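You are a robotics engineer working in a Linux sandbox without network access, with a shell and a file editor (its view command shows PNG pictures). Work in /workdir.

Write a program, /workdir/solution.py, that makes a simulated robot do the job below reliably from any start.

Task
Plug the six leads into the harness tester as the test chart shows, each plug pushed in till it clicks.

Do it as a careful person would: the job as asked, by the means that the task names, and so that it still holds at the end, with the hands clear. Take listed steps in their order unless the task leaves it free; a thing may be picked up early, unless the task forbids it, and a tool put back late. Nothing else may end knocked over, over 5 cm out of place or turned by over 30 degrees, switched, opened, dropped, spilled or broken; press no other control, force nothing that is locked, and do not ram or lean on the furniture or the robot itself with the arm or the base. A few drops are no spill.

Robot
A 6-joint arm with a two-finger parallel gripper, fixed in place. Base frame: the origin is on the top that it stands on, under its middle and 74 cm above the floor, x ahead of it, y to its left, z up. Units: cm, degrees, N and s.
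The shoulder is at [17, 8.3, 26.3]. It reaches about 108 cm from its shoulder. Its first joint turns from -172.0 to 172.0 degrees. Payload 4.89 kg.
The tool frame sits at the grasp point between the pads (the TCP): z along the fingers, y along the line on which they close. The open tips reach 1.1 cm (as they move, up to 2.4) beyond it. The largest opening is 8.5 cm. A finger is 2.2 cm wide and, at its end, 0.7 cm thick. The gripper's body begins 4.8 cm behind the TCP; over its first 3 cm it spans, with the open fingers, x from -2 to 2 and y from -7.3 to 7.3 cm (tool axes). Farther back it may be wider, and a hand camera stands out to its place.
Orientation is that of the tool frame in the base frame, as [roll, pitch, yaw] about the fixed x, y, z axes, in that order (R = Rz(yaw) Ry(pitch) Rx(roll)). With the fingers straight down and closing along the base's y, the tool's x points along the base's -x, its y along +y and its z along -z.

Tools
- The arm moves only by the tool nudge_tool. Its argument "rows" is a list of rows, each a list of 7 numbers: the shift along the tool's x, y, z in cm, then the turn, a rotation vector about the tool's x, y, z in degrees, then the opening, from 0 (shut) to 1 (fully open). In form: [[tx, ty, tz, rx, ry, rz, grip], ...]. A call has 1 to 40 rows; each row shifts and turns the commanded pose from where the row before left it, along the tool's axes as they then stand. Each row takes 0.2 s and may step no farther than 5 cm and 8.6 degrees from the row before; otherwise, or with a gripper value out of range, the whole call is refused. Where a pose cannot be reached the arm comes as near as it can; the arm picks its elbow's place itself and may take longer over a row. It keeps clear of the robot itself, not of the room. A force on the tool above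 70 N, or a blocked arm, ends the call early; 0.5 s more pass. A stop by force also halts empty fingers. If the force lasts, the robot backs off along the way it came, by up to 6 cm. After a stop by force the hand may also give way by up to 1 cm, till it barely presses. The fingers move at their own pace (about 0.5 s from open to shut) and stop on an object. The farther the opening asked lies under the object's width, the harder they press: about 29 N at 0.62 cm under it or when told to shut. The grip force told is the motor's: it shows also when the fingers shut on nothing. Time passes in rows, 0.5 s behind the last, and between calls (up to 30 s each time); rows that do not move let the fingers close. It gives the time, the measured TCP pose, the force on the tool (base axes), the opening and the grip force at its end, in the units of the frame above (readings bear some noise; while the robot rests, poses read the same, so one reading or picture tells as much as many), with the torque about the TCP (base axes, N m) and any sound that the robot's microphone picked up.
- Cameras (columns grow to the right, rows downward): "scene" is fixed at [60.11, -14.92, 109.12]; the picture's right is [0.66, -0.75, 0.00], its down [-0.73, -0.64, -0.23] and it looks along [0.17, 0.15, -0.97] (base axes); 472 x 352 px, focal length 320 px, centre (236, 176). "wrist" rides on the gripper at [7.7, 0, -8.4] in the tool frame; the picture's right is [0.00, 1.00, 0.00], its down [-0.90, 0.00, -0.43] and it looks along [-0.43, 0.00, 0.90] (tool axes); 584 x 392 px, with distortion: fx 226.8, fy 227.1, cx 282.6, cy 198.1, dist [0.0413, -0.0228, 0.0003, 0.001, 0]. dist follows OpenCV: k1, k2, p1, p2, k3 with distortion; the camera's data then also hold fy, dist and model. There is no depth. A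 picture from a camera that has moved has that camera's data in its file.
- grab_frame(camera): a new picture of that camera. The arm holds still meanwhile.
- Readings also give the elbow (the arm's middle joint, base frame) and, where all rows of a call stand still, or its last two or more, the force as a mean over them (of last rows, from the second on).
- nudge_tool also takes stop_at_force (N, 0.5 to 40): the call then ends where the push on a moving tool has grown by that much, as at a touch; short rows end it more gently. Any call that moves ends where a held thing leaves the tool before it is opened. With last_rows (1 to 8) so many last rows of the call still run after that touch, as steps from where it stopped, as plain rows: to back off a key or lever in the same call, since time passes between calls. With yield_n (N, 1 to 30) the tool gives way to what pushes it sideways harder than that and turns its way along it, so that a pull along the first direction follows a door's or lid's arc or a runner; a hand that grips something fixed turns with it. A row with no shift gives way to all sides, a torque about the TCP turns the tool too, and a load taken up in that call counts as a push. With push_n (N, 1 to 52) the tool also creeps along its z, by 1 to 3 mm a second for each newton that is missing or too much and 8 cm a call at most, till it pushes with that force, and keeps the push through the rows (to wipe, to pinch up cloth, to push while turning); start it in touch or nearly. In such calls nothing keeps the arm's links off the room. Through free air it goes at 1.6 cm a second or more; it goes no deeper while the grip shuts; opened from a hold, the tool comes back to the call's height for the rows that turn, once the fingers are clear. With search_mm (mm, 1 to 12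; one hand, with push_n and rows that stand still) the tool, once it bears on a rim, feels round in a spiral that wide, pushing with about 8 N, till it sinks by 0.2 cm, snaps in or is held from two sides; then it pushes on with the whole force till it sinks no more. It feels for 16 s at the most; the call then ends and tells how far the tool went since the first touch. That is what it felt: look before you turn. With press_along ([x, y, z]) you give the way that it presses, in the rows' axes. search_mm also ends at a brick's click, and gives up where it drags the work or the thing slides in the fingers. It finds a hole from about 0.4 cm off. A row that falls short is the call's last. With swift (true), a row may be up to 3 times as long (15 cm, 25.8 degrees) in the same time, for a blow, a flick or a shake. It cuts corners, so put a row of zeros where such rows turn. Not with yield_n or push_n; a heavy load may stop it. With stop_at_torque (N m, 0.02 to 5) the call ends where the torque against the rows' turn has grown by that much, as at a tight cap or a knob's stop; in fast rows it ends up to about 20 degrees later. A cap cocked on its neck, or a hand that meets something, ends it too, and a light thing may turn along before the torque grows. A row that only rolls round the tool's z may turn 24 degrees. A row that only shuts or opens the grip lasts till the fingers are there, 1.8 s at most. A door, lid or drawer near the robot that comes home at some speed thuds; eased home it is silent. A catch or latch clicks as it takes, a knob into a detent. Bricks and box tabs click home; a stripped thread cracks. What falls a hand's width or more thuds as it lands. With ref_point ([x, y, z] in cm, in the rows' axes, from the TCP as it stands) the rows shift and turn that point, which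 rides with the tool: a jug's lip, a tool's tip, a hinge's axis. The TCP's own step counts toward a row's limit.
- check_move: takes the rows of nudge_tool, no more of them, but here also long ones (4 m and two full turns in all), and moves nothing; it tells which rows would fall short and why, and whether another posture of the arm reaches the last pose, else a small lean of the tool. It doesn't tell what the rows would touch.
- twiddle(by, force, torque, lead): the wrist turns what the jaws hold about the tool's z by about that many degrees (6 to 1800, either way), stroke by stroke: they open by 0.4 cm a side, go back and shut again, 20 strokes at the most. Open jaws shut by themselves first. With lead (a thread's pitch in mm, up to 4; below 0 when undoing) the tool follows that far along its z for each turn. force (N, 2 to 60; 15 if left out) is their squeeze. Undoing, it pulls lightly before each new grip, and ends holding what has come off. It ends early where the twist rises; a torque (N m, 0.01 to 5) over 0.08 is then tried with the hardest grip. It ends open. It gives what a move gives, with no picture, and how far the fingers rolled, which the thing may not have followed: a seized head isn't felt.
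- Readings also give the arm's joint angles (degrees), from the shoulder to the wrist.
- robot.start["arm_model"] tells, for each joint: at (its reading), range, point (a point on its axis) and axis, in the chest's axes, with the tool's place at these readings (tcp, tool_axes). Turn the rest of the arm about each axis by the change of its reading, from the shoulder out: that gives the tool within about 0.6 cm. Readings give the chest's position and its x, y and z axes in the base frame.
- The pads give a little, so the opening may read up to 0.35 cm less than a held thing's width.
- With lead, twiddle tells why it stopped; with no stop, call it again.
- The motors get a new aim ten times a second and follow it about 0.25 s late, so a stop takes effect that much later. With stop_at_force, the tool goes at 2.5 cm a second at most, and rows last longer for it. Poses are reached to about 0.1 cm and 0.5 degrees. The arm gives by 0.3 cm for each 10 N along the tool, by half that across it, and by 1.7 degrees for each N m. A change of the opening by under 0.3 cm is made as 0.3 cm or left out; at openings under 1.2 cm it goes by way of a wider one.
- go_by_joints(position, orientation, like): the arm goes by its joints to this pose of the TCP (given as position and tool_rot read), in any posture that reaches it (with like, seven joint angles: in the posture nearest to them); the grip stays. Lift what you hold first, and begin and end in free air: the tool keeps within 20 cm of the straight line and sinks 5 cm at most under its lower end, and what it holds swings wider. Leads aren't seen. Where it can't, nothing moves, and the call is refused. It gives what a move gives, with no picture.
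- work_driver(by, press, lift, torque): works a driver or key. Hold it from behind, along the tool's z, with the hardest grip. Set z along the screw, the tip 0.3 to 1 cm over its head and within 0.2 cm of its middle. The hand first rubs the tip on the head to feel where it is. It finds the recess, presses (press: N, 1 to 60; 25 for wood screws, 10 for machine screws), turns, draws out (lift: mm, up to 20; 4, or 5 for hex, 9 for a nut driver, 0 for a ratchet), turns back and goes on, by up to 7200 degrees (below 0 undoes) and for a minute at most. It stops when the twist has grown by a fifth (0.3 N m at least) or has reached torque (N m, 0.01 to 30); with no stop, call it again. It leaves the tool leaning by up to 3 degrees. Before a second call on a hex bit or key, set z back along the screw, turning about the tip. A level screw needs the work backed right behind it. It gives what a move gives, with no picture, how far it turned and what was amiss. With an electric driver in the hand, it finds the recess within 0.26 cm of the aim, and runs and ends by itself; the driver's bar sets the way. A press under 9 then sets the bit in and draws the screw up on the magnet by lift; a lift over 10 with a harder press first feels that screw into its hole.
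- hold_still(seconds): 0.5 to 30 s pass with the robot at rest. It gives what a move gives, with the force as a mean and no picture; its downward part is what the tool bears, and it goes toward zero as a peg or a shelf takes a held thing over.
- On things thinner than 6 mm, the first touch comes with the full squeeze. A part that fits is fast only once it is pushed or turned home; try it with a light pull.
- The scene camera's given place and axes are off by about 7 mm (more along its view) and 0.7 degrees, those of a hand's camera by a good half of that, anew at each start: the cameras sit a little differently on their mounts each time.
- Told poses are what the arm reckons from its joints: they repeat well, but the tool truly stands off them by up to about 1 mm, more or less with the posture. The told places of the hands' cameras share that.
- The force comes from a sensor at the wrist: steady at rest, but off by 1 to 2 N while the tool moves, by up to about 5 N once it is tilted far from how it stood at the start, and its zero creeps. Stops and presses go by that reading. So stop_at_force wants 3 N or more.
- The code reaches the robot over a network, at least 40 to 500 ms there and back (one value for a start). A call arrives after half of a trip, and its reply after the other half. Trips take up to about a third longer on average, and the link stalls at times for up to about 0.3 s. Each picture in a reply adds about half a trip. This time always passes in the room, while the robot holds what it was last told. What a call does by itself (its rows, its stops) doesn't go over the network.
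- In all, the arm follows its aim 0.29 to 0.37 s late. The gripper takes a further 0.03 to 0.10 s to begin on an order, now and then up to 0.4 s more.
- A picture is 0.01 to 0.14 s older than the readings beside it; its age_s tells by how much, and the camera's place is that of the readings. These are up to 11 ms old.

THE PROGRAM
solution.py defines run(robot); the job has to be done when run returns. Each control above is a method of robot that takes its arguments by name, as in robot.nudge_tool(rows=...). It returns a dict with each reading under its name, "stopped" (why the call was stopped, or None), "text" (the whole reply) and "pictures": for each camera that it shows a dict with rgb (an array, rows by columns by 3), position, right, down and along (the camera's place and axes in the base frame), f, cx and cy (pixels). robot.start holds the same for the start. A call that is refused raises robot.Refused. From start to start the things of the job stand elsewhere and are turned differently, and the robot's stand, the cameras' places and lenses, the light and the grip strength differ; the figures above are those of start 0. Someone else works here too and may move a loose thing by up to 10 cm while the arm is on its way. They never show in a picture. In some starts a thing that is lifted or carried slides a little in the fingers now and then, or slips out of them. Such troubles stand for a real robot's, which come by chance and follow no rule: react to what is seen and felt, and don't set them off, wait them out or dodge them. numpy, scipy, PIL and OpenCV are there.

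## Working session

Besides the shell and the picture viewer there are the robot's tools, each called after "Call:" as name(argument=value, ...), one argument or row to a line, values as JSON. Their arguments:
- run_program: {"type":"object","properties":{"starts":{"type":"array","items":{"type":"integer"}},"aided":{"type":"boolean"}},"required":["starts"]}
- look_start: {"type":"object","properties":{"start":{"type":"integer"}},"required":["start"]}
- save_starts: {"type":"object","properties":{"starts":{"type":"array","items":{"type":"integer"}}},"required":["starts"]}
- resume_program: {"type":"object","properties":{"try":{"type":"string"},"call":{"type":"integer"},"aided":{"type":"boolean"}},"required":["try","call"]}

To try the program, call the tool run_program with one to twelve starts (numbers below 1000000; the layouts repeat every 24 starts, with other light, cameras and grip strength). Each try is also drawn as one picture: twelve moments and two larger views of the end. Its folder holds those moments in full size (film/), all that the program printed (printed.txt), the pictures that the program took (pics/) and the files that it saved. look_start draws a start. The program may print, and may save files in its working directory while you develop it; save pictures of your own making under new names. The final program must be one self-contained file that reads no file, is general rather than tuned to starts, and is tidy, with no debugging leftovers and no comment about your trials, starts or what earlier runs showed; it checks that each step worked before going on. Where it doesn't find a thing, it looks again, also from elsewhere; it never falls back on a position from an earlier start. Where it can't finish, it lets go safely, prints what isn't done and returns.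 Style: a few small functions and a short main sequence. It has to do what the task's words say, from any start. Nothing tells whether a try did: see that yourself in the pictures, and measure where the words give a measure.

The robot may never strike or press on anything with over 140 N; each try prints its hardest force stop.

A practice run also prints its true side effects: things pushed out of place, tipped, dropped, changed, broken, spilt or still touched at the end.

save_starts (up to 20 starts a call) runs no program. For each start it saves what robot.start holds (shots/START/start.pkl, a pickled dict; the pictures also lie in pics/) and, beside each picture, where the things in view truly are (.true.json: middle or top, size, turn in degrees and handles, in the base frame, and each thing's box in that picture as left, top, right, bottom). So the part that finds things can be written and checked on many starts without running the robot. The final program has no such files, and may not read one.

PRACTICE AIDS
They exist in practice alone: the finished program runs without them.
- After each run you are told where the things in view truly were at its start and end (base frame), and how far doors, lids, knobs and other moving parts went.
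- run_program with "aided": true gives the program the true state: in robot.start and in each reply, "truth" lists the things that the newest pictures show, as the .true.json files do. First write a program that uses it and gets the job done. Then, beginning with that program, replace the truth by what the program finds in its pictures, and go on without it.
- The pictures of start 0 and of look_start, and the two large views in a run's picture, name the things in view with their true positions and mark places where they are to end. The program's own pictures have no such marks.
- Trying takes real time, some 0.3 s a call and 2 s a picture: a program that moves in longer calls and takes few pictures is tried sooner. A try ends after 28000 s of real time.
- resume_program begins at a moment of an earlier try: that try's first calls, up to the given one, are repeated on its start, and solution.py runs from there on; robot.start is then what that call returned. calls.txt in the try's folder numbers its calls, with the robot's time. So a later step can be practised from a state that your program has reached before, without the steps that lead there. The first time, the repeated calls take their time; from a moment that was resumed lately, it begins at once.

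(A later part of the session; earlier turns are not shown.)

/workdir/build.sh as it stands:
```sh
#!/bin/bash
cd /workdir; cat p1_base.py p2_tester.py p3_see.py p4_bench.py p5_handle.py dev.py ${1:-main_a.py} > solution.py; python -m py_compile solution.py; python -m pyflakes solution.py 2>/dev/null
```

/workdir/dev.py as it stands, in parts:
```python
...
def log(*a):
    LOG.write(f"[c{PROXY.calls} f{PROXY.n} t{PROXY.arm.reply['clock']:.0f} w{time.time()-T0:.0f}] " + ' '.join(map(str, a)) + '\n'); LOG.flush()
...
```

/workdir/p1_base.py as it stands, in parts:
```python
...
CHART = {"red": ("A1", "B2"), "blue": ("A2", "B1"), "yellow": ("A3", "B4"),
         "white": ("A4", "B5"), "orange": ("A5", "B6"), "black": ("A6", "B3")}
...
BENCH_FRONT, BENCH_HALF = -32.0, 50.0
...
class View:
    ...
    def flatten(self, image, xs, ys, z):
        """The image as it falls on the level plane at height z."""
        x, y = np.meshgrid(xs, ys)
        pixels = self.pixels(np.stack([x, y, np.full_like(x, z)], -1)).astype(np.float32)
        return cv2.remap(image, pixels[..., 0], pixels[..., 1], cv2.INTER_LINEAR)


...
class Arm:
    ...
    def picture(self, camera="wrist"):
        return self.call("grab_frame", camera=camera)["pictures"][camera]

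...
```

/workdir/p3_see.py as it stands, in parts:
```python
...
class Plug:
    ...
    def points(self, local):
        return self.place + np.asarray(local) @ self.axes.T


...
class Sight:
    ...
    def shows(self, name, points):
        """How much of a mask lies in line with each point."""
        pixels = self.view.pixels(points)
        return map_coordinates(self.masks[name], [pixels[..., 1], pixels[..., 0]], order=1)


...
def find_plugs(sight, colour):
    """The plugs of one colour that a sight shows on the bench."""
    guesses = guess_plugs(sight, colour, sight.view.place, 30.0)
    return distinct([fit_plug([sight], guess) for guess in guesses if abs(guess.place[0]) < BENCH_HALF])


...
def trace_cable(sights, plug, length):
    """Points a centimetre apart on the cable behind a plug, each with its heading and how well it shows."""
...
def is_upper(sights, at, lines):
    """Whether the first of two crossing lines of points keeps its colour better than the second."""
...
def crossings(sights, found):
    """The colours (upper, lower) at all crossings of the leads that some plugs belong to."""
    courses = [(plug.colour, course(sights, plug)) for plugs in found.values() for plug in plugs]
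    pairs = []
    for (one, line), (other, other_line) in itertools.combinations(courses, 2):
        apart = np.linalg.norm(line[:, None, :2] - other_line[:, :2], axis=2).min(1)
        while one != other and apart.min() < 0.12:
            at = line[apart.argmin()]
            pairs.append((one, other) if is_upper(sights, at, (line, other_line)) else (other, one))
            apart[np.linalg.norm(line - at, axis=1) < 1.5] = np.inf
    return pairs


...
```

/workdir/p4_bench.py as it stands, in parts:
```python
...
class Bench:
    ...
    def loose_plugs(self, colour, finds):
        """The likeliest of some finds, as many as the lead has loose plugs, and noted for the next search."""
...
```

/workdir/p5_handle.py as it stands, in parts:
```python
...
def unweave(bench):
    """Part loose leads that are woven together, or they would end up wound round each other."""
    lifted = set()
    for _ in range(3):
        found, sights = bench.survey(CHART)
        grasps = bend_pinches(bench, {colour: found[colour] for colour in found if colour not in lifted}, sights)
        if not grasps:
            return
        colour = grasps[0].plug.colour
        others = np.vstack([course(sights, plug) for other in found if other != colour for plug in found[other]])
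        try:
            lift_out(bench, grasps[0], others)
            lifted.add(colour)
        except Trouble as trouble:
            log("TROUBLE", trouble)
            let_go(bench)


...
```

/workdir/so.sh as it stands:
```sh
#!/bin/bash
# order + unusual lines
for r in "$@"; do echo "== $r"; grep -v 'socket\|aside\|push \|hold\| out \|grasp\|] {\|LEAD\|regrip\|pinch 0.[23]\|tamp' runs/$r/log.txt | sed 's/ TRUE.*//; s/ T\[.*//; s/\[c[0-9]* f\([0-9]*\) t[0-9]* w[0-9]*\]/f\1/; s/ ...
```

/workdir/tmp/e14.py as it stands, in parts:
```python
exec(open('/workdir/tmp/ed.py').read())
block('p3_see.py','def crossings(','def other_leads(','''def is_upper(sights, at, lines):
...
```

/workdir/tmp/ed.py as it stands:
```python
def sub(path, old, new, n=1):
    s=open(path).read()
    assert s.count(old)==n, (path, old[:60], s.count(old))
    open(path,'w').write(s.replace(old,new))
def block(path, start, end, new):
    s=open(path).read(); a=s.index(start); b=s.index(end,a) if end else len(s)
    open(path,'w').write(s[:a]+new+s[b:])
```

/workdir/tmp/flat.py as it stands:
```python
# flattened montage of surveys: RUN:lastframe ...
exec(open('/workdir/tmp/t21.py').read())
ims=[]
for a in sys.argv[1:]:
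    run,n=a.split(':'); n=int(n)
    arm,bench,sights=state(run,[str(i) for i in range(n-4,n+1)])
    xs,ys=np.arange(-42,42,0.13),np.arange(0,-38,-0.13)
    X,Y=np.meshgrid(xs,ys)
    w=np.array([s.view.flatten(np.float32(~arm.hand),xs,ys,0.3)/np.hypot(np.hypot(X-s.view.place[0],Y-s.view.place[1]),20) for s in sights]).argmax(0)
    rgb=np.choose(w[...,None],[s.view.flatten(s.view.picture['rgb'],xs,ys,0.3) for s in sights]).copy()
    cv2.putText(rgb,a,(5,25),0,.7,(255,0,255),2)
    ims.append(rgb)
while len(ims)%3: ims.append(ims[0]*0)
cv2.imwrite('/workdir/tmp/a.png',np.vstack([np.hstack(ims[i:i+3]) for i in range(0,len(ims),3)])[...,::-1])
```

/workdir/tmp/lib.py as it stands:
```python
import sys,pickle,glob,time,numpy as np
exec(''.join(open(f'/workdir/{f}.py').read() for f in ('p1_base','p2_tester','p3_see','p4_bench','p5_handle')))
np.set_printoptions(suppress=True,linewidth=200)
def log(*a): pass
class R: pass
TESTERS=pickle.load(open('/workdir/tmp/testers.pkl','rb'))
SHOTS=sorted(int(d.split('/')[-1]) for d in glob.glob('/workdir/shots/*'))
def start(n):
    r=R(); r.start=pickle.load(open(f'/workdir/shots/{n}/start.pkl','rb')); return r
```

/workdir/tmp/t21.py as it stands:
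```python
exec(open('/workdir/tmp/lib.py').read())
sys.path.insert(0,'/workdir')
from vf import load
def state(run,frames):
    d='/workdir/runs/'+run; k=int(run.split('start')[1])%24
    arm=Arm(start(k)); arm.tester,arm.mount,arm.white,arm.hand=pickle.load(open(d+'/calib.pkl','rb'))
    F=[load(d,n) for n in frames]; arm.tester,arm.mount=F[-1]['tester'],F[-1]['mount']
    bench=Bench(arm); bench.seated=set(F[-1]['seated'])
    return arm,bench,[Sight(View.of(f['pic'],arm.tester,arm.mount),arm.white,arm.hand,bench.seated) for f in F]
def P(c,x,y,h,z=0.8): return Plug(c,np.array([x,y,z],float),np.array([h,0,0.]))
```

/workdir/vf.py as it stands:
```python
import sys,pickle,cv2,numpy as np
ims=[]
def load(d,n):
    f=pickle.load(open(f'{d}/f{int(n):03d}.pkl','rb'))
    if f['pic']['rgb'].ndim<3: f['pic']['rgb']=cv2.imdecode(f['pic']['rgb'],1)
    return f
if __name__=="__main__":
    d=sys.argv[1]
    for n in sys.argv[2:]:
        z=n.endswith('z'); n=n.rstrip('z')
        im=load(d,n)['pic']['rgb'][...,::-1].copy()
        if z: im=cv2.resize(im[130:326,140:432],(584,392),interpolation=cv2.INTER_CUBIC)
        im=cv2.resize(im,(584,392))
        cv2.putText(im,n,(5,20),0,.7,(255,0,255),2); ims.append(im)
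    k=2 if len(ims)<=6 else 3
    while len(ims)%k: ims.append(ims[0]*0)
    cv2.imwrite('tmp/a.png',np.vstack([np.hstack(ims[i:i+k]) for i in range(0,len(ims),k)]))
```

```bash
cd /workdir && grep -n 'CABLE_LENGTH =\|CABLE_LENGTH,' p1_base.py; cat > tmp/t29.py <<'E'
exec(open('/workdir/tmp/t21.py').read())
import glob,collections,re
from multiprocessing import Pool
runs=collections.defaultdict(list)
for f in sorted(glob.glob('/workdir/runs/0[45]*/log.txt'))[::-1]:
    run=f.split('/')[3]; k=int(run.split('start')[1])%24
    L=[l for l in open(f) if 'OVER' in l or 'ORDER' in l]
    if L and len(runs[k])<6:
        n=int(L[0].split()[1][1:])
        if n<16 and os.path.exists(f'/workdir/runs/{run}/f{n:03d}.pkl'): runs[k].append((run,n))
def job(a):
    global course
    run,n=a
    try: arm,bench,sights=state(run,[str(i) for i in range(n-4,n+1)])
    except Exception as e: return None
    found={c:bench.loose_plugs(c,sum((find_plugs(s,c) for s in sights),[]))[0] for c in CHART}
    out=[]
    for N in (20,23,25):
        def course(sights, plug):
            line = [plug.points([0, y, 0]) for y in (1.2, -1.0)] + [point for point, _, _ in trace_cable(sights, plug, N)]
            return np.concatenate([np.linspace(*pair, 10) for pair in zip(line, line[1:])])
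        out.append(' '.join(sorted({a[:3]+'>'+b[:3] for a,b in crossings(sights,found)})))
    return out
import os
with Pool(os.cpu_count()) as p:
    for k in sorted(runs):
        R=[r for r in p.map(job,runs[k]) if r]
        print('L',k,len(R),' || '.join(', '.join(f'{w}:{c}' for w,c in sorted(collections.Counter(x for r in R for x in r[i].split()).items())) for i in range(3)),flush=True)
E
sed -i 's/^import glob,collections,re/import glob,collections,re,os/' tmp/t29.py; nproc; time timeout 560 python tmp/t29.py
```

```text
33:PLUG_WIDTH, LYING_Z, SEATED_Y, CABLE_Z, CABLE_LENGTH = 1.9, 0.8, -1.42, 0.25, 39.0
2
L 0 6 bla>red:6, red>bla:3 || bla>red:6, red>bla:4 || bla>red:6, red>bla:4
L 1 2  ||  || 
L 2 5 bla>yel:2, ora>whi:5, whi>ora:5 || bla>yel:5, ora>whi:5, whi>ora:5 || bla>yel:5, ora>whi:5, whi>ora:5
L 3 1  ||  || 
L 4 6 bla>red:6, red>bla:4 || bla>red:6, red>bla:6 || bla>red:6, red>bla:6
L 5 1  ||  || 
L 6 1  ||  || 
L 7 4 bla>yel:4, yel>bla:4 || bla>yel:4, yel>bla:4 || bla>yel:4, yel>bla:4
L 8 6 bla>red:6, red>bla:6, whi>ora:6 || bla>red:6, ora>whi:1, red>bla:6, whi>ora:6 || bla>red:6, ora>whi:1, red>bla:6, whi>ora:6
L 9 5 bla>red:4, ora>red:5, red>bla:1 || bla>red:4, ora>red:5, red>bla:4 || bla>red:4, ora>red:5, red>bla:4
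L 10 6 ora>red:6, red>ora:6 || ora>red:6, red>ora:6 || ora>red:6, red>ora:6
L 11 6 bla>yel:6, yel>bla:6 || bla>yel:6, yel>bla:6 || bla>yel:6, yel>bla:6
L 12 4 red>bla:4, red>ora:4 || ora>red:1, red>bla:4, red>ora:4 || ora>red:1, red>bla:4, red>ora:4
L 13 4 bla>ora:4, bla>red:4, red>ora:4 || bla>ora:4, bla>red:4, red>ora:4 || bla>ora:4, bla>red:4, red>ora:4
L 14 1  ||  || 
L 15 6 bla>yel:6, yel>bla:6 || bla>yel:6, yel>bla:6 || bla>yel:6, yel>bla:6
L 16 2  ||  || 
L 17 6 yel>bla:6 || yel>bla:6 || yel>bla:6
L 18 1 red>bla:1 || red>bla:1 || red>bla:1
L 19 2 blu>whi:2 || blu>whi:2 || blu>whi:2
L 20 1  ||  || 
L 21 2 yel>bla:2 || yel>bla:2 || yel>bla:2
L 22 1 yel>bla:1 || yel>bla:1 || yel>bla:1
L 23 3  ||  || 
real	7m11.918s
user	12m23.642s
sys	0m4.332s
```

```bash
cd /workdir && python - <<'E'
exec(open('/workdir/tmp/ed.py').read())
P='p3_see.py'
sub(P,'''def course(sights, plug):
    """Close points along a plug and the near half of its cable."""
    line = [plug.points([0, y, 0]) for y in (1.2, -1.0)] + [point for point, _, _ in trace_cable(sights, plug, 20)]
    return np.concatenate([np.linspace(*pair, 10) for pair in zip(line, line[1:])])
''','''def course(sights, plugs):
    """Close points along some plugs and along their cables, till past the middle of each."""
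    lines = [[plug.points([0, y, 0]) for y in (1.2, -1.0)] + [point for point, _, _ in trace_cable(sights, plug, 23)]
             for plug in plugs]
    return np.concatenate([np.linspace(*pair, 10) for line in lines for pair in zip(line, line[1:])])
''')
sub(P,'''    courses = [(plug.colour, course(sights, plug)) for plugs in found.values() for plug in plugs]
''','''    courses = [(colour, course(sights, plugs)) for colour, plugs in found.items() if plugs]
''')
sub(P,"while one != other and apart.min() < 0.12:","while apart.min() < 0.12:")
sub('p5_handle.py',"others = np.vstack([course(sights, plug) for other in found if other != colour for plug in found[other]])","others = course(sights, [plug for other in found if other != colour for plug in found[other]])")
s=open('tmp/t29.py').read()
a=s.index('    out=[]');b=s.index('    return out')
s=s[:a]+"    out=[' '.join(sorted(a[:3]+'>'+b[:3] for a,b in crossings(sights,found)))]\n"+s[b:]
s=s.replace('range(3)','range(1)').replace('for k in sorted(runs):','for k in (0,2,8,9,12,13):').replace('len(runs[k])<6','len(runs[k])<4')
open('tmp/t29.py','w').write(s)
E
grep -n 'course(' p*.py; ./build.sh; time python tmp/t29.py; ls -d runs/05*start* | awk -F'start' '{if($2%24==9||$2%24==17||$2%24==12||$2%24==13)print}'; W=125 ./so.sh 057_start569 | head -70
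```

```text
p3_see.py:249:def course(sights, plugs):
p3_see.py:270:    courses = [(colour, course(sights, plugs)) for colour, plugs in found.items() if plugs]
p5_handle.py:743:        others = course(sights, [plug for other in found if other != colour for plug in found[other]])
L 0 4 bla>red:5, red>bla:5
L 2 4 bla>yel:4, ora>whi:4, whi>ora:12
L 8 4 bla>red:4, red>bla:4, whi>ora:8
L 9 4 bla>red:3, ora>red:4, red>bla:5
L 12 4 red>bla:4, red>ora:8
L 13 4 bla>ora:8, bla>red:4, red>ora:4
runs/050_start369
runs/050_start372
runs/051_start393
runs/051_start396
runs/051_start397
runs/051_start401
runs/053_start12
runs/053_start13
runs/053_start17
runs/053_start9
runs/054_start425
runs/057_start564
runs/057_start569
== 057_start569
f12 OVER [(yellow, black)] []
f17 ORDER red0.0 yel0.0 bla0.4<yel ora1.3(drag [ -2 -21]) whi0.8(drag [-12 -20]) blu0.0
f17 hook end False p[-12.35 -40.28 2.24] a[ 6.6 -0.6 -11.9] F[-0.2 1.2 0 ]
f22 ORDER red0.0 yel0.0 bla0.4<yel ora1.3(drag [ -2 -21]) whi0.7 blu0.0
f22 hook end False p[ -3.2 -42.03 2.32] a[ 4.6 0.3 -12.2] F[-0.4 0.4 -0.4]
f27 ORDER red0.0 yel0.0 bla0.4<yel ora1.1(drag [ -8 -22]) whi0.7 blu0.0
f27 hook end True p[ -3.55 -34.34 2.4 ] a[ 5.5 0.2 -12.4] F[-0.6 -8.8 -1.3]
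f32 ORDER red0.0 yel0.0 bla0.4<yel ora1.4(drag [ -2 -22]) whi0.7 blu0.0
f32 hook end False p[ -3.08 -42.53 2.18] a[ 4.6 0 -11.6] F[-0.4 1.1 -0.9]
f37 ORDER red0.0 yel0.0 bla0.4<yel ora1.5 whi0.7 blu0.0
f40 red A1 [ 2.32 -9.75] [35.1] 0.82 0.36
f45 red B2 [ 3.53 -13.79] [-37.7] 0.81 0.4
f52 ORDER yel0.0 bla0.4<yel ora0.4 whi0.2 blu0.0
f55 yellow A3 [ 25.2 -21.82] [-14.2] 0.89 0.26
f62 yellow B4 [ 16.17 -20.94] [-90.9] 0.88 0.16
f69 ORDER bla0.0 ora0.0<bla whi0.0 blu0.0
f73 black A6 [10.68 -9.59 1.14] [-40.2 -0 6.6] 0.62 1.0
f75 pull black 1.53 0.18 [] [ 5.9 -15.1 2.5] [-44 0 5] lift 4.0 by [-9.5 0.6]
f87 black B3 [ 2.06 -9] [-57.5] 0.45 2.25
f89 pull black 2.48 1.09 [] [-13.4 -21.8 3 ] [12 0 25] lift 0.7 by [-0.2 -9 ]
f99 black B3 [ -3.15 -12.46 2.4 ] [-30.5 0 -3.4] 0.74 1.95 
f101 pull black nose 1.16 0.73 [] [ -2.4 -11.7 4.4] [-44 0 19] lift 0.3 by [-0.5 5 ]
f101 pinch 1.92
f113 black B3 [-2.57 -8.16 1.17] [-28.6 0 -9.4] 0.55 0.97 
f114 caught p[ 9.19 -7.74 9.96] a[-4.1 0.6 30.8] F[-3.4 0.4 -0.6]
f114 failed the black did not get to B3
f114 lay down [-1.7 -6.5 1.2] [-28 0 -9] True
f114 !black did not get to B3
f127 black B3 [-1.77 -6.46 2.12] [-31.8 0 0.1] 0.79 0.32
f128 caught p[ 9.35 -8.49 9.99] a[-2.4 0.3 32.4] F[-4.2 0.4 -1 ]
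f128 failed the black did not get to B3
f128 lay down [-1.7 -6.4 2.1] [-33] True
f128 !black did not get to B3
f128 [heard: thud]
f135 black A6 [ 0.11 -5.7] [-3.9] 0.67 0.08
f136 lay down [-5.1 -7.9 1.8] [15 30 0] True
f139 black A6 [-5.21 -7.74] [26.7] 0.82 0.21
f144 black B3 [ 5.66 -7.45 1.12] [-19.3 0 -9.3] 0.6 0.53
f146 caught p[ 6.18 -6.49 6.84] a[-19 -0.7 12.2] F[-3.2 -9.3 0.1]
f146 failed the black did not get to B3
f146 lay down [ 6.4 -5.2 1.1] [-18 0 -9] True
f146 [heard: pop]
f146 !black did not get to B3
f165 black B3 [ 6.14 -4.88 0.95] [-18.8 0 -6.5] 0.46 1.75
f167 pull black 2.56 0.63 [red] [-3.8 -6.6 4.9] [0 0 5] lift 0.7 by [-6.3 -3.1]
f167 pull stopped p[-4.29 -6.8 5.56] a[ 0.2 -0.3 5.1] F[ 0.9 0.6 -1.8]
f179 black B3 [ 5.97 -4.72 0.9 ] [-18.1 -0 -6.2] 0.44 1.87
f181 pull black 2.6 0.36 [red] [ 3.3 -12.6 2.5] [-43 0 5] lift 0.7 by [ -2.3 -15 ]
f181 pull stopped p[ 3.09 -14.73 3.31] a[-43.1 0 4.8] F[1.5 2 0.7]
f193 black B3 [ 5.75 -5.94 0.91] [-16.5 -0 -6.1] 0.53 1.08
f193 !black is not between the fingers
f207 black B3 [ 5.61 -5.36 0.88] [-13.1 -0 -5 ] 0.61 0.91
f208 !another lead is between the fingers with the black plug
f222 black B3 [ 5.44 -4.58] [-10.9] 0.55 1.75
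f224 pull black 2.39 0.41 [red] [ 3.2 -13.3 2.5] [124 0 5] lift 0.7 by [ -2.8 -14.7]
f224 pull stopped p[ 2.98 -14.55 3.37] a[124.3 -0.2 4.7] F[1.4 2.4 0.4]
f236 black B3 [ 5.79 -5.73] [-16.2] 0.54 1.93
f238 pull black 2.6 0.51 [red] [ 3.2 -14 2.7] [115 0 25] lift 0.7 by [ -4.2 -14.4]
f238 [heard: pop]
f238 pull stopped p[ 2.92 -15.12 3.34] a[114.4 0.2 24.7] F[-0.5 2 -0.9]
f257 black B3 [ 6.03 -6.63] [-20.7] 0.54 2.23
f259 pull black 1.58 0.45 [red] [ -0.5 -18 2.5] [-45 0 5] lift 0.7 by [ -4.4 -11.7]
f271 black B3 [ -0.07 -14.19] [-5.2] 0.59 0.88 
f278 ORDER red0.0 yel1.6 ora1.8<yel whi0.7 blu0.0
f281 red B2 [ 7.38 -10.01 1.65] [-56.2 -0 -23.8] 0.8 0.97
f283 pull red nose 1.35 0.72 [] [ 8.2 -9.7 3.5] [-70 0 -2] lift 0.3 by [ 7.2 -0.1]
f283 !red lead was not gripped alone
f288 red B2 [ 6.85 -10.95 1.43] [-53.1 -0 -20.1] 0.79 0.89
f290 pull red nose 1.21 0.57 [] [ 7 -10.7 3.4] [-39 0 20] lift 0.3 by [7.3 0.2]
real	1m44.023s
user	3m12.838s
sys	0m1.485s
```

```bash
cd /workdir && python tmp/flat.py 057_start569:12 057_start569:37 057_start569:52 057_start569:69 054_start425:12 053_start9:12; for r in 050_start369 051_start393 051_start401 054_start425 050_start372 051_start396 051_start397; do echo $r $(grep -c TROUBLE runs/$r/log.txt) $(tail -1 runs/$r/log.txt); grep ORDER runs/$r/log.txt | sed 's/.*ORDER//; s/(drag[^)]*)/D/g' | uniq | head -5; done
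```

```text
050_start369 3 [c570 f176 t1141 w1057] SEATED 12 []
 ora0.0 red2.1<ora<bla bla3.3 whi0.6D blu0.0 yel0.0
 ora0.0 red2.1<ora<bla bla3.3 whi0.4 blu0.0 yel0.0
 red0.0<bla bla1.6<red whi0.4 blu0.0 yel0.0
 bla0.0 yel0.0 whi0.0 blu0.0
 yel0.0 whi0.0 blu0.0
051_start393 3 [c544 f170 t1127 w1186] SEATED 12 []
 ora0.0 red2.1<ora<bla bla3.3 whi0.6D blu0.0 yel0.0
 ora0.0 red2.1<ora bla2.1<red whi0.4 blu0.0 yel0.0
 red0.0<bla bla1.6 whi0.4 blu0.0 yel0.0
 bla0.0 whi0.0 blu0.0 yel0.0
 whi0.0 blu0.0 yel0.0
051_start401 9 [c1085 f361 t2260 w1893] SEATED 12 []
 red0.0 yel0.0 bla0.4<yel ora1.2D whi0.8D blu0.0
 red0.0 yel0.0 bla0.4<yel ora1.2D whi0.5 blu0.0
 red0.0 yel0.0 bla0.4<yel ora1.1D whi0.5 blu0.0
 red0.0 yel0.0 bla0.4<yel ora1.4 whi0.5 blu0.0
 yel0.0 bla0.4<yel ora0.4 whi0.2 blu0.0
054_start425 0 [c532 f171 t1045 w1057] SEATED 12 []
 red0.0 yel0.0 bla0.4<yel ora1.2D whi0.8D blu0.0
 red0.0 yel0.0 bla0.4<yel ora1.2D whi0.5 blu0.0
 red0.0 yel0.0 bla0.4<yel ora1.1D whi0.5 blu0.0
 red0.0 yel0.0 bla0.4<yel ora1.3 whi0.5 blu0.0
 yel0.0 bla0.4<yel ora0.4 whi0.2 blu0.0
050_start372 8 [c1420 f530 t2655 w2159] SEATED 11 ['yellow in B4']
 red0.0 bla0.2<red ora3.6<red whi0.6D blu0.0 yel0.3
 red0.0 bla0.2<red ora3.5<red whi0.4 blu0.0 yel0.3
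 ora0.0 bla0.6D whi0.0 blu0.0 yel0.3
 ora0.0 bla0.4 whi0.0 blu0.0 yel0.3
 bla0.0 whi0.0 blu0.0 yel0.0
051_start396 1 [c530 f165 t1105 w1124] SEATED 12 []
 red0.0 bla0.2<red ora3.6<red whi0.7D blu0.0 yel0.2
 red0.0 bla0.2<red ora3.6<red whi0.6D blu0.0 yel0.2
 red0.0 bla0.2<red ora3.6<red whi0.4 blu0.0 yel0.2
 ora0.0 bla0.6D whi0.0 blu0.0 yel0.2
 ora0.0 bla0.5 whi0.0 blu0.0 yel0.3
051_start397 0 [c485 f149 t1046 w1153] SEATED 12 []
 bla0.0 red2.2<bla ora3.9<bla<red whi0.7D blu0.0 yel0.0
 bla0.0 red2.2<bla ora3.9<bla<red whi0.6D blu0.0 yel0.0
 bla0.0 red2.2<bla ora4.0<bla<red whi0.5 blu0.0 yel0.0
 red0.0 ora1.9<red whi0.5 blu0.0 yel0.0
 ora0.0 whi0.0 blu0.0 yel0.0
```

View /workdir/tmp/a.png

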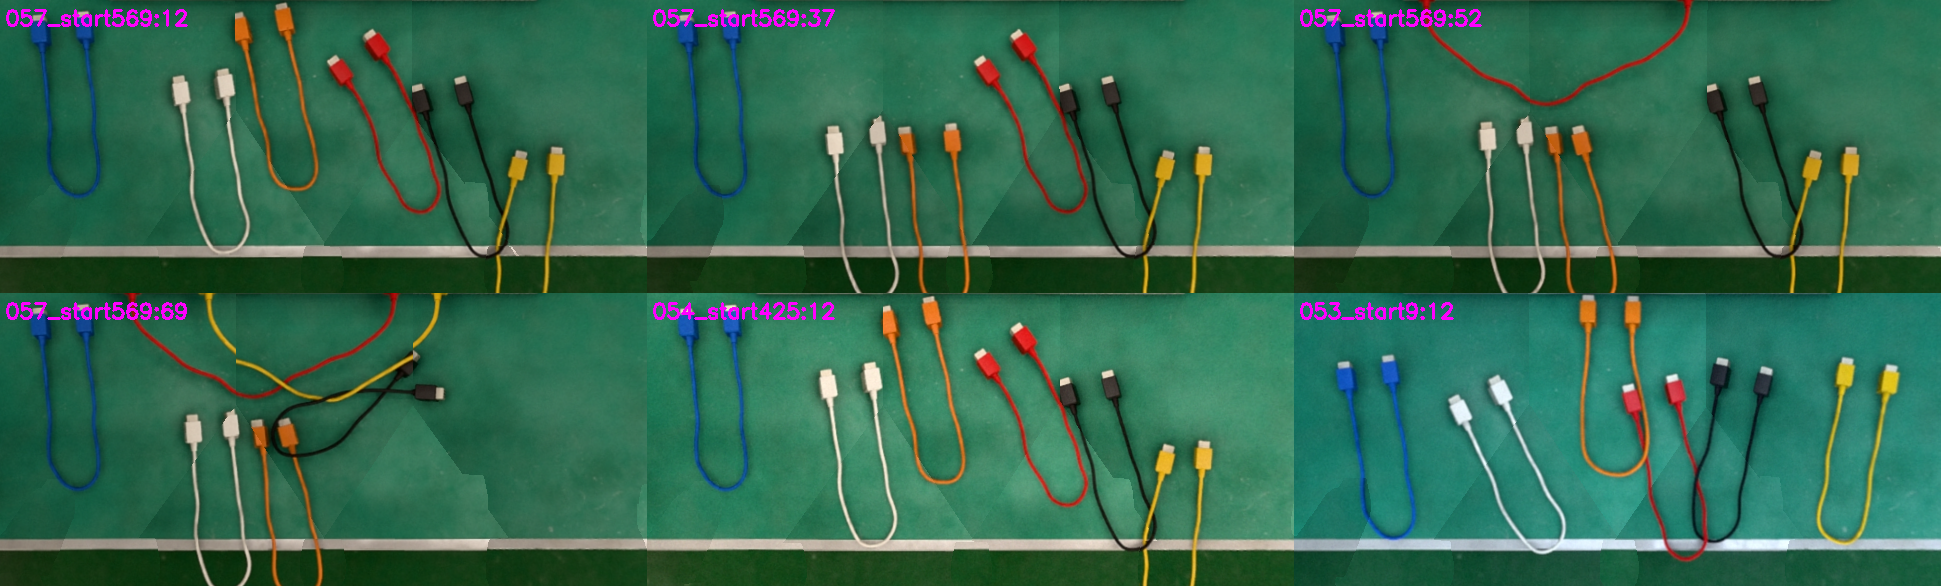

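```bash
cd /workdir && cat > tmp/t30.py <<'E'
exec(open('/workdir/tmp/t21.py').read())
ims=[]
for a in sys.argv[1:]:
    run,n,cx,cy=a.split(':'); n=int(n); cx=float(cx); cy=float(cy)
    arm,bench,sights=state(run,[str(i) for i in range(n-4,n+1)])
    found={c:bench.loose_plugs(c,sum((find_plugs(s,c) for s in sights),[]))[0] for c in CHART}
    print(run,crossings(sights,found))
    xs,ys=np.arange(cx-7,cx+7,0.04),np.arange(cy+7,cy-7,-0.04)
    at=np.array([cx,cy,.25])
    s=max(sights,key=lambda s: s.shows("shown", at[None])[0] / np.linalg.norm(at - s.view.place))
    rgb=s.view.flatten(s.view.picture['rgb'],xs,ys,0.3).copy(); raw=rgb.copy()
    px=lambda q:(int((q[0]-xs[0])/.04),int((ys[0]-q[1])/.04))
    for c in found:
        for p in found[c]:
            for q,_,seen in trace_cable(sights,p,23): cv2.circle(rgb,px(q),3,(255,0,255) if c=='black' else (0,0,255),-1)
    ims.append(np.vstack([raw,rgb]))
cv2.imwrite('/workdir/tmp/a.png',np.hstack(ims)[...,::-1])
E
python tmp/t30.py 057_start569:12:22:-29 054_start425:12:22:-29 051_start401:12:22:-29 053_start9:12:8:-27
```

```text
057_start569 [('yellow', 'black')]
054_start425 [('yellow', 'black')]
051_start401 [('yellow', 'black')]
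053_start9 [('orange', 'red'), ('red', 'black')]
```

View /workdir/tmp/a.png

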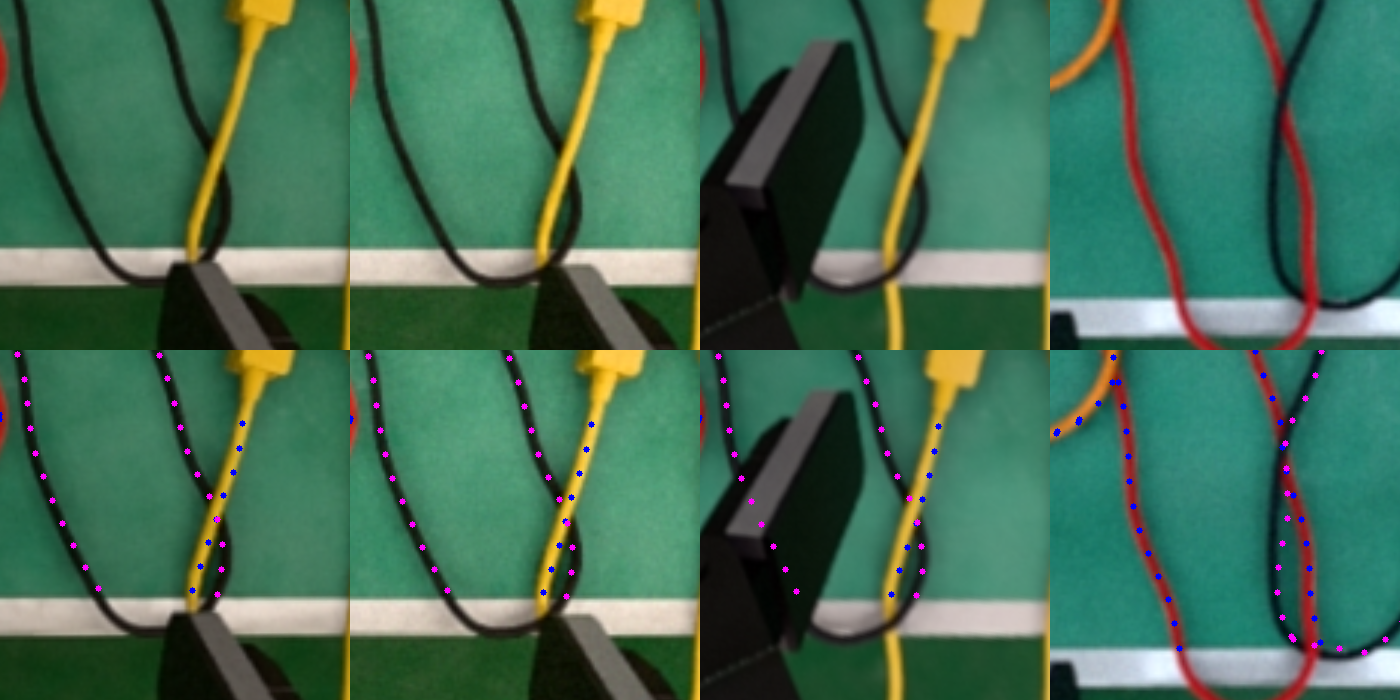

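```bash
cd /workdir && sed -n 1,100p p3_see.py; grep -n 'BENCH_FRONT' p*.py | cut -c1-170
```

```text
# ---------------------------------------------------------------- finding plugs

@dataclass
class Plug:
    """A plug's middle and its (heading, roll, pitch); at zero it lies flat, nose toward the tester."""
    colour: str
    place: np.ndarray
    angles: np.ndarray
    match: float = 0.0

    @property
    def axes(self):
        return turn("ZYX", self.angles)

    def points(self, local):
        return self.place + np.asarray(local) @ self.axes.T


def colour_masks(rgb, white):
    """Which pixels show the bench, a plug's pale nose, and each lead's colour."""
    rgb = cv2.GaussianBlur(np.float32(rgb * 200.0 / white), (0, 0), 0.6)
    hue, strength, value = np.moveaxis(cv2.cvtColor(rgb, cv2.COLOR_RGB2HSV), -1, 0)
    green = rgb[..., 1] - rgb[..., 0]
    teal = (hue > 120) & (hue < 192)
    green /= max(np.median(np.append(green[teal & (green > 25)], 55.0)), 35.0)
    vivid = (strength > 0.42) & (value > 28)
    return {"bench": teal & (green > 0.4) & (strength > 0.27),
            "nose": (strength < 0.27) & (value > 100),
            "white": (strength < 0.25) & (value > 68),
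            "black": (green <= 0.4) & (value < 100) & (strength * value < 30) & (green > -0.25),
            "red": vivid & ((hue > 330) | (hue < 15)), "orange": vivid & (hue >= 15) & (hue < 37),
            "yellow": vivid & (hue >= 37) & (hue < 85), "blue": vivid & (hue > 198) & (hue < 250) & (strength * value > 30)}


def own_hand(pictures, white):
    """The pixels that the open hand covers: low in the picture, and never the bench."""
    free = np.any([colour_masks(p["rgb"], white)["bench"] for p in pictures], axis=0)
    free[:len(free) // 2] = True
    hand = cv2.morphologyEx(np.uint8(~free), cv2.MORPH_OPEN, np.ones((5, 5)))
    return cv2.dilate(hand, np.ones((9, 9))) > 0


def cover(pixels, grid, bloom=0.0):
    """How far each point of a grid lies inside the hull of some pixels, from 0 to 1."""
    hull = pixels[cv2.convexHull(np.float32(pixels), returnPoints=False)[:, 0]]
    normals = (np.roll(hull, -1, 0) - hull)[:, ::-1] * [1, -1]
    normals /= np.linalg.norm(normals, axis=1, keepdims=True) + 1e-9
    outside = (normals @ grid.T - (hull * normals).sum(1)[:, None]).max(0)
    return np.clip(0.5 + (bloom - outside) / 2, 0, 1)


class Sight:
    """A view sorted by colour. What the hand, the tester and seated plugs cover is left out."""

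    def __init__(self, view, white, hidden, seated=()):
        self.view = view
        pic = view.picture
        self.grid = np.stack(np.meshgrid(*map(np.arange, pic["rgb"].shape[1::-1])), -1).astype(float)
        lens = np.array([[pic["f"], 0, pic["cx"]], [0, pic["fy"], pic["cy"]], [0, 0, 1]])
        flat = cv2.undistortPoints(self.grid.reshape(-1, 1, 2), lens, np.array(pic["dist"])).reshape(self.grid.shape)
        rays = np.dstack([flat, np.ones(flat.shape[:2])]) @ view.axes.T
        front = view.place[1] - view.place[2] * rays[..., 1] / np.minimum(rays[..., 2], -1e-3)
        shown = ~hidden & (front > BENCH_FRONT) & (front < 20) & ((flat ** 2).sum(-1) < 2.2)
        boxes = [((-CASE_HALF - 0.4, -0.15, -1), (CASE_HALF + 0.4, 25, CASE_TOP + 0.3))]
        boxes += [(socket_place(name) - [1.2, 2.9, 1.1], socket_place(name) + [1.2, 0, 1.1]) for name in seated]
        for box in boxes:
            ends = [(np.array(corner) - view.place) / (rays + 1e-9) for corner in box]
            shown &= np.minimum(*ends).max(-1).clip(0) >= np.maximum(*ends).min(-1)
        masks = colour_masks(pic["rgb"], white)
        masks.update({f"about {colour}": cv2.dilate(np.uint8(masks[colour]), np.ones((5, 5))) > 0 for colour in CHART},
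                     shown=shown, clutter=~masks["bench"])
        self.masks = {name: cv2.GaussianBlur(np.float32(mask & shown), (0, 0), 0.7) for name, mask in masks.items()}

    def shows(self, name, points):
        """How much of a mask lies in line with each point."""
        pixels = self.view.pixels(points)
        return map_coordinates(self.masks[name], [pixels[..., 1], pixels[..., 0]], order=1)


class Patch:
    """The pixels of a sight around a plug, to compare poses of that plug with."""

    def __init__(self, sight, plug):
        self.view = view = sight.view
        middle = view.pixels(plug.place)
        half = 3.2 * view.picture["f"] / max((plug.place - view.place) @ view.axes[:, 2], 4.0)
        (left, top), (right, bottom) = np.maximum([middle - half, middle + half], 0).astype(int)
        step = 1 + int(half > 45)
        window = np.s_[top:bottom:step, left:right:step]
        self.grid = sight.grid[window].reshape(-1, 2)
        self.body, self.nose, bench, shown = (sight.masks[name][window].ravel()
                                              for name in (plug.colour, "nose", "bench", "shown"))
        self.weight = np.maximum(np.minimum(self.body + self.nose + bench, 1), 0.25) * (shown > 0.9)
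        self.pale = plug.colour == "white"

    def draw(self, plug, bloom):
        """How much the plug's body and its nose would cover each pixel."""
        body, boot, nose = (cover(self.view.pixels(plug.points(part)), self.grid, bloom) for part in (BODY, BOOT, NOSE))
        body = np.maximum(body, boot)
        if self.pale:
p1_base.py:26:BENCH_FRONT, BENCH_HALF = -32.0, 50.0
p3_see.py:63:        shown = ~hidden & (front > BENCH_FRONT) & (front < 20) & ((flat ** 2).sum(-1) < 2.2)
p3_see.py:306:    xs, ys = np.arange(-BENCH_HALF, BENCH_HALF, CELL), np.arange(BENCH_FRONT, 3, CELL)
p5_handle.py:284:    for lift, cost in costs.items() if end[0][1] > BENCH_FRONT + 1 else ():
p5_handle.py:319:            if BENCH_FRONT + 3 < nose[1] < -2:
p5_handle.py:631:    height = 0.04 if place[1] > BENCH_FRONT - 6 else -0.4
p5_handle.py:641:        if 3.2 < np.linalg.norm(left - right) < 9 and place[1] > BENCH_FRONT + 1 and clutter(sights, place + footprint) < 0.06:
```

```bash
cd /workdir && cat main_x.py; python - <<'E'
exec(open('/workdir/tmp/ed.py').read())
P='p3_see.py'
sub(P,'''    """The colours (upper, lower) at all crossings of the leads that some plugs belong to."""
''','''    """The colours (upper, lower) at all crossings of some plugs' leads; one hidden at the bench's edge counts both ways."""
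''')
sub(P,'''        apart = np.linalg.norm(line[:, None, :2] - other_line[:, :2], axis=2).min(1)
        while apart.min() < 0.12:
            at = line[apart.argmin()]
            pairs.append((one, other) if is_upper(sights, at, (line, other_line)) else (other, one))
            apart[np.linalg.norm(line - at, axis=1) < 1.5] = np.inf
''','''        apart, seen = np.linalg.norm(line[:, None, :2] - other_line[:, :2], axis=2).min(1), []
        while apart.min() < 0.12:
            at = line[apart.argmin()]
            seen.append((one, other) if is_upper(sights, at, (line, other_line)) else (other, one))
            apart[np.linalg.norm(line - at, axis=1) < 1.5] = np.inf
        if len(seen) % 2 and (apart[line[:, 1] < BENCH_FRONT + 1.2] < 2).any():
            seen.append(seen[-1][::-1])
        pairs += seen
''')
sub(P,"one hidden at the bench's edge counts both ways","one hidden by the bench's edge counts as a clasp")
s=open('tmp/t29.py').read()
s=s.replace('(0,2,8,9,12,13)','(9,17,18,19,21,22,11,2)').replace('len(runs[k])<4','len(runs[k])<3')
open('tmp/t29.py','w').write(s)
E
./build.sh; python tmp/t29.py
```

```text
def run(robot):
    arm = Arm(robot); calibrate(arm); bench = Bench(arm)
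    unweave(bench)
L 9 3 bla>red:3, ora>red:3, red>bla:4
L 17 3 bla>yel:3, yel>bla:3
L 18 1 red>bla:2
L 19 2 blu>whi:2
L 21 2 yel>bla:4
L 22 1 bla>yel:1, yel>bla:1
L 11 3 bla>yel:3, yel>bla:6
L 2 3 bla>yel:3, ora>whi:3, whi>ora:9
```

```bash
cd /workdir && ./build.sh main_x.py
```

```text
(no output)
```

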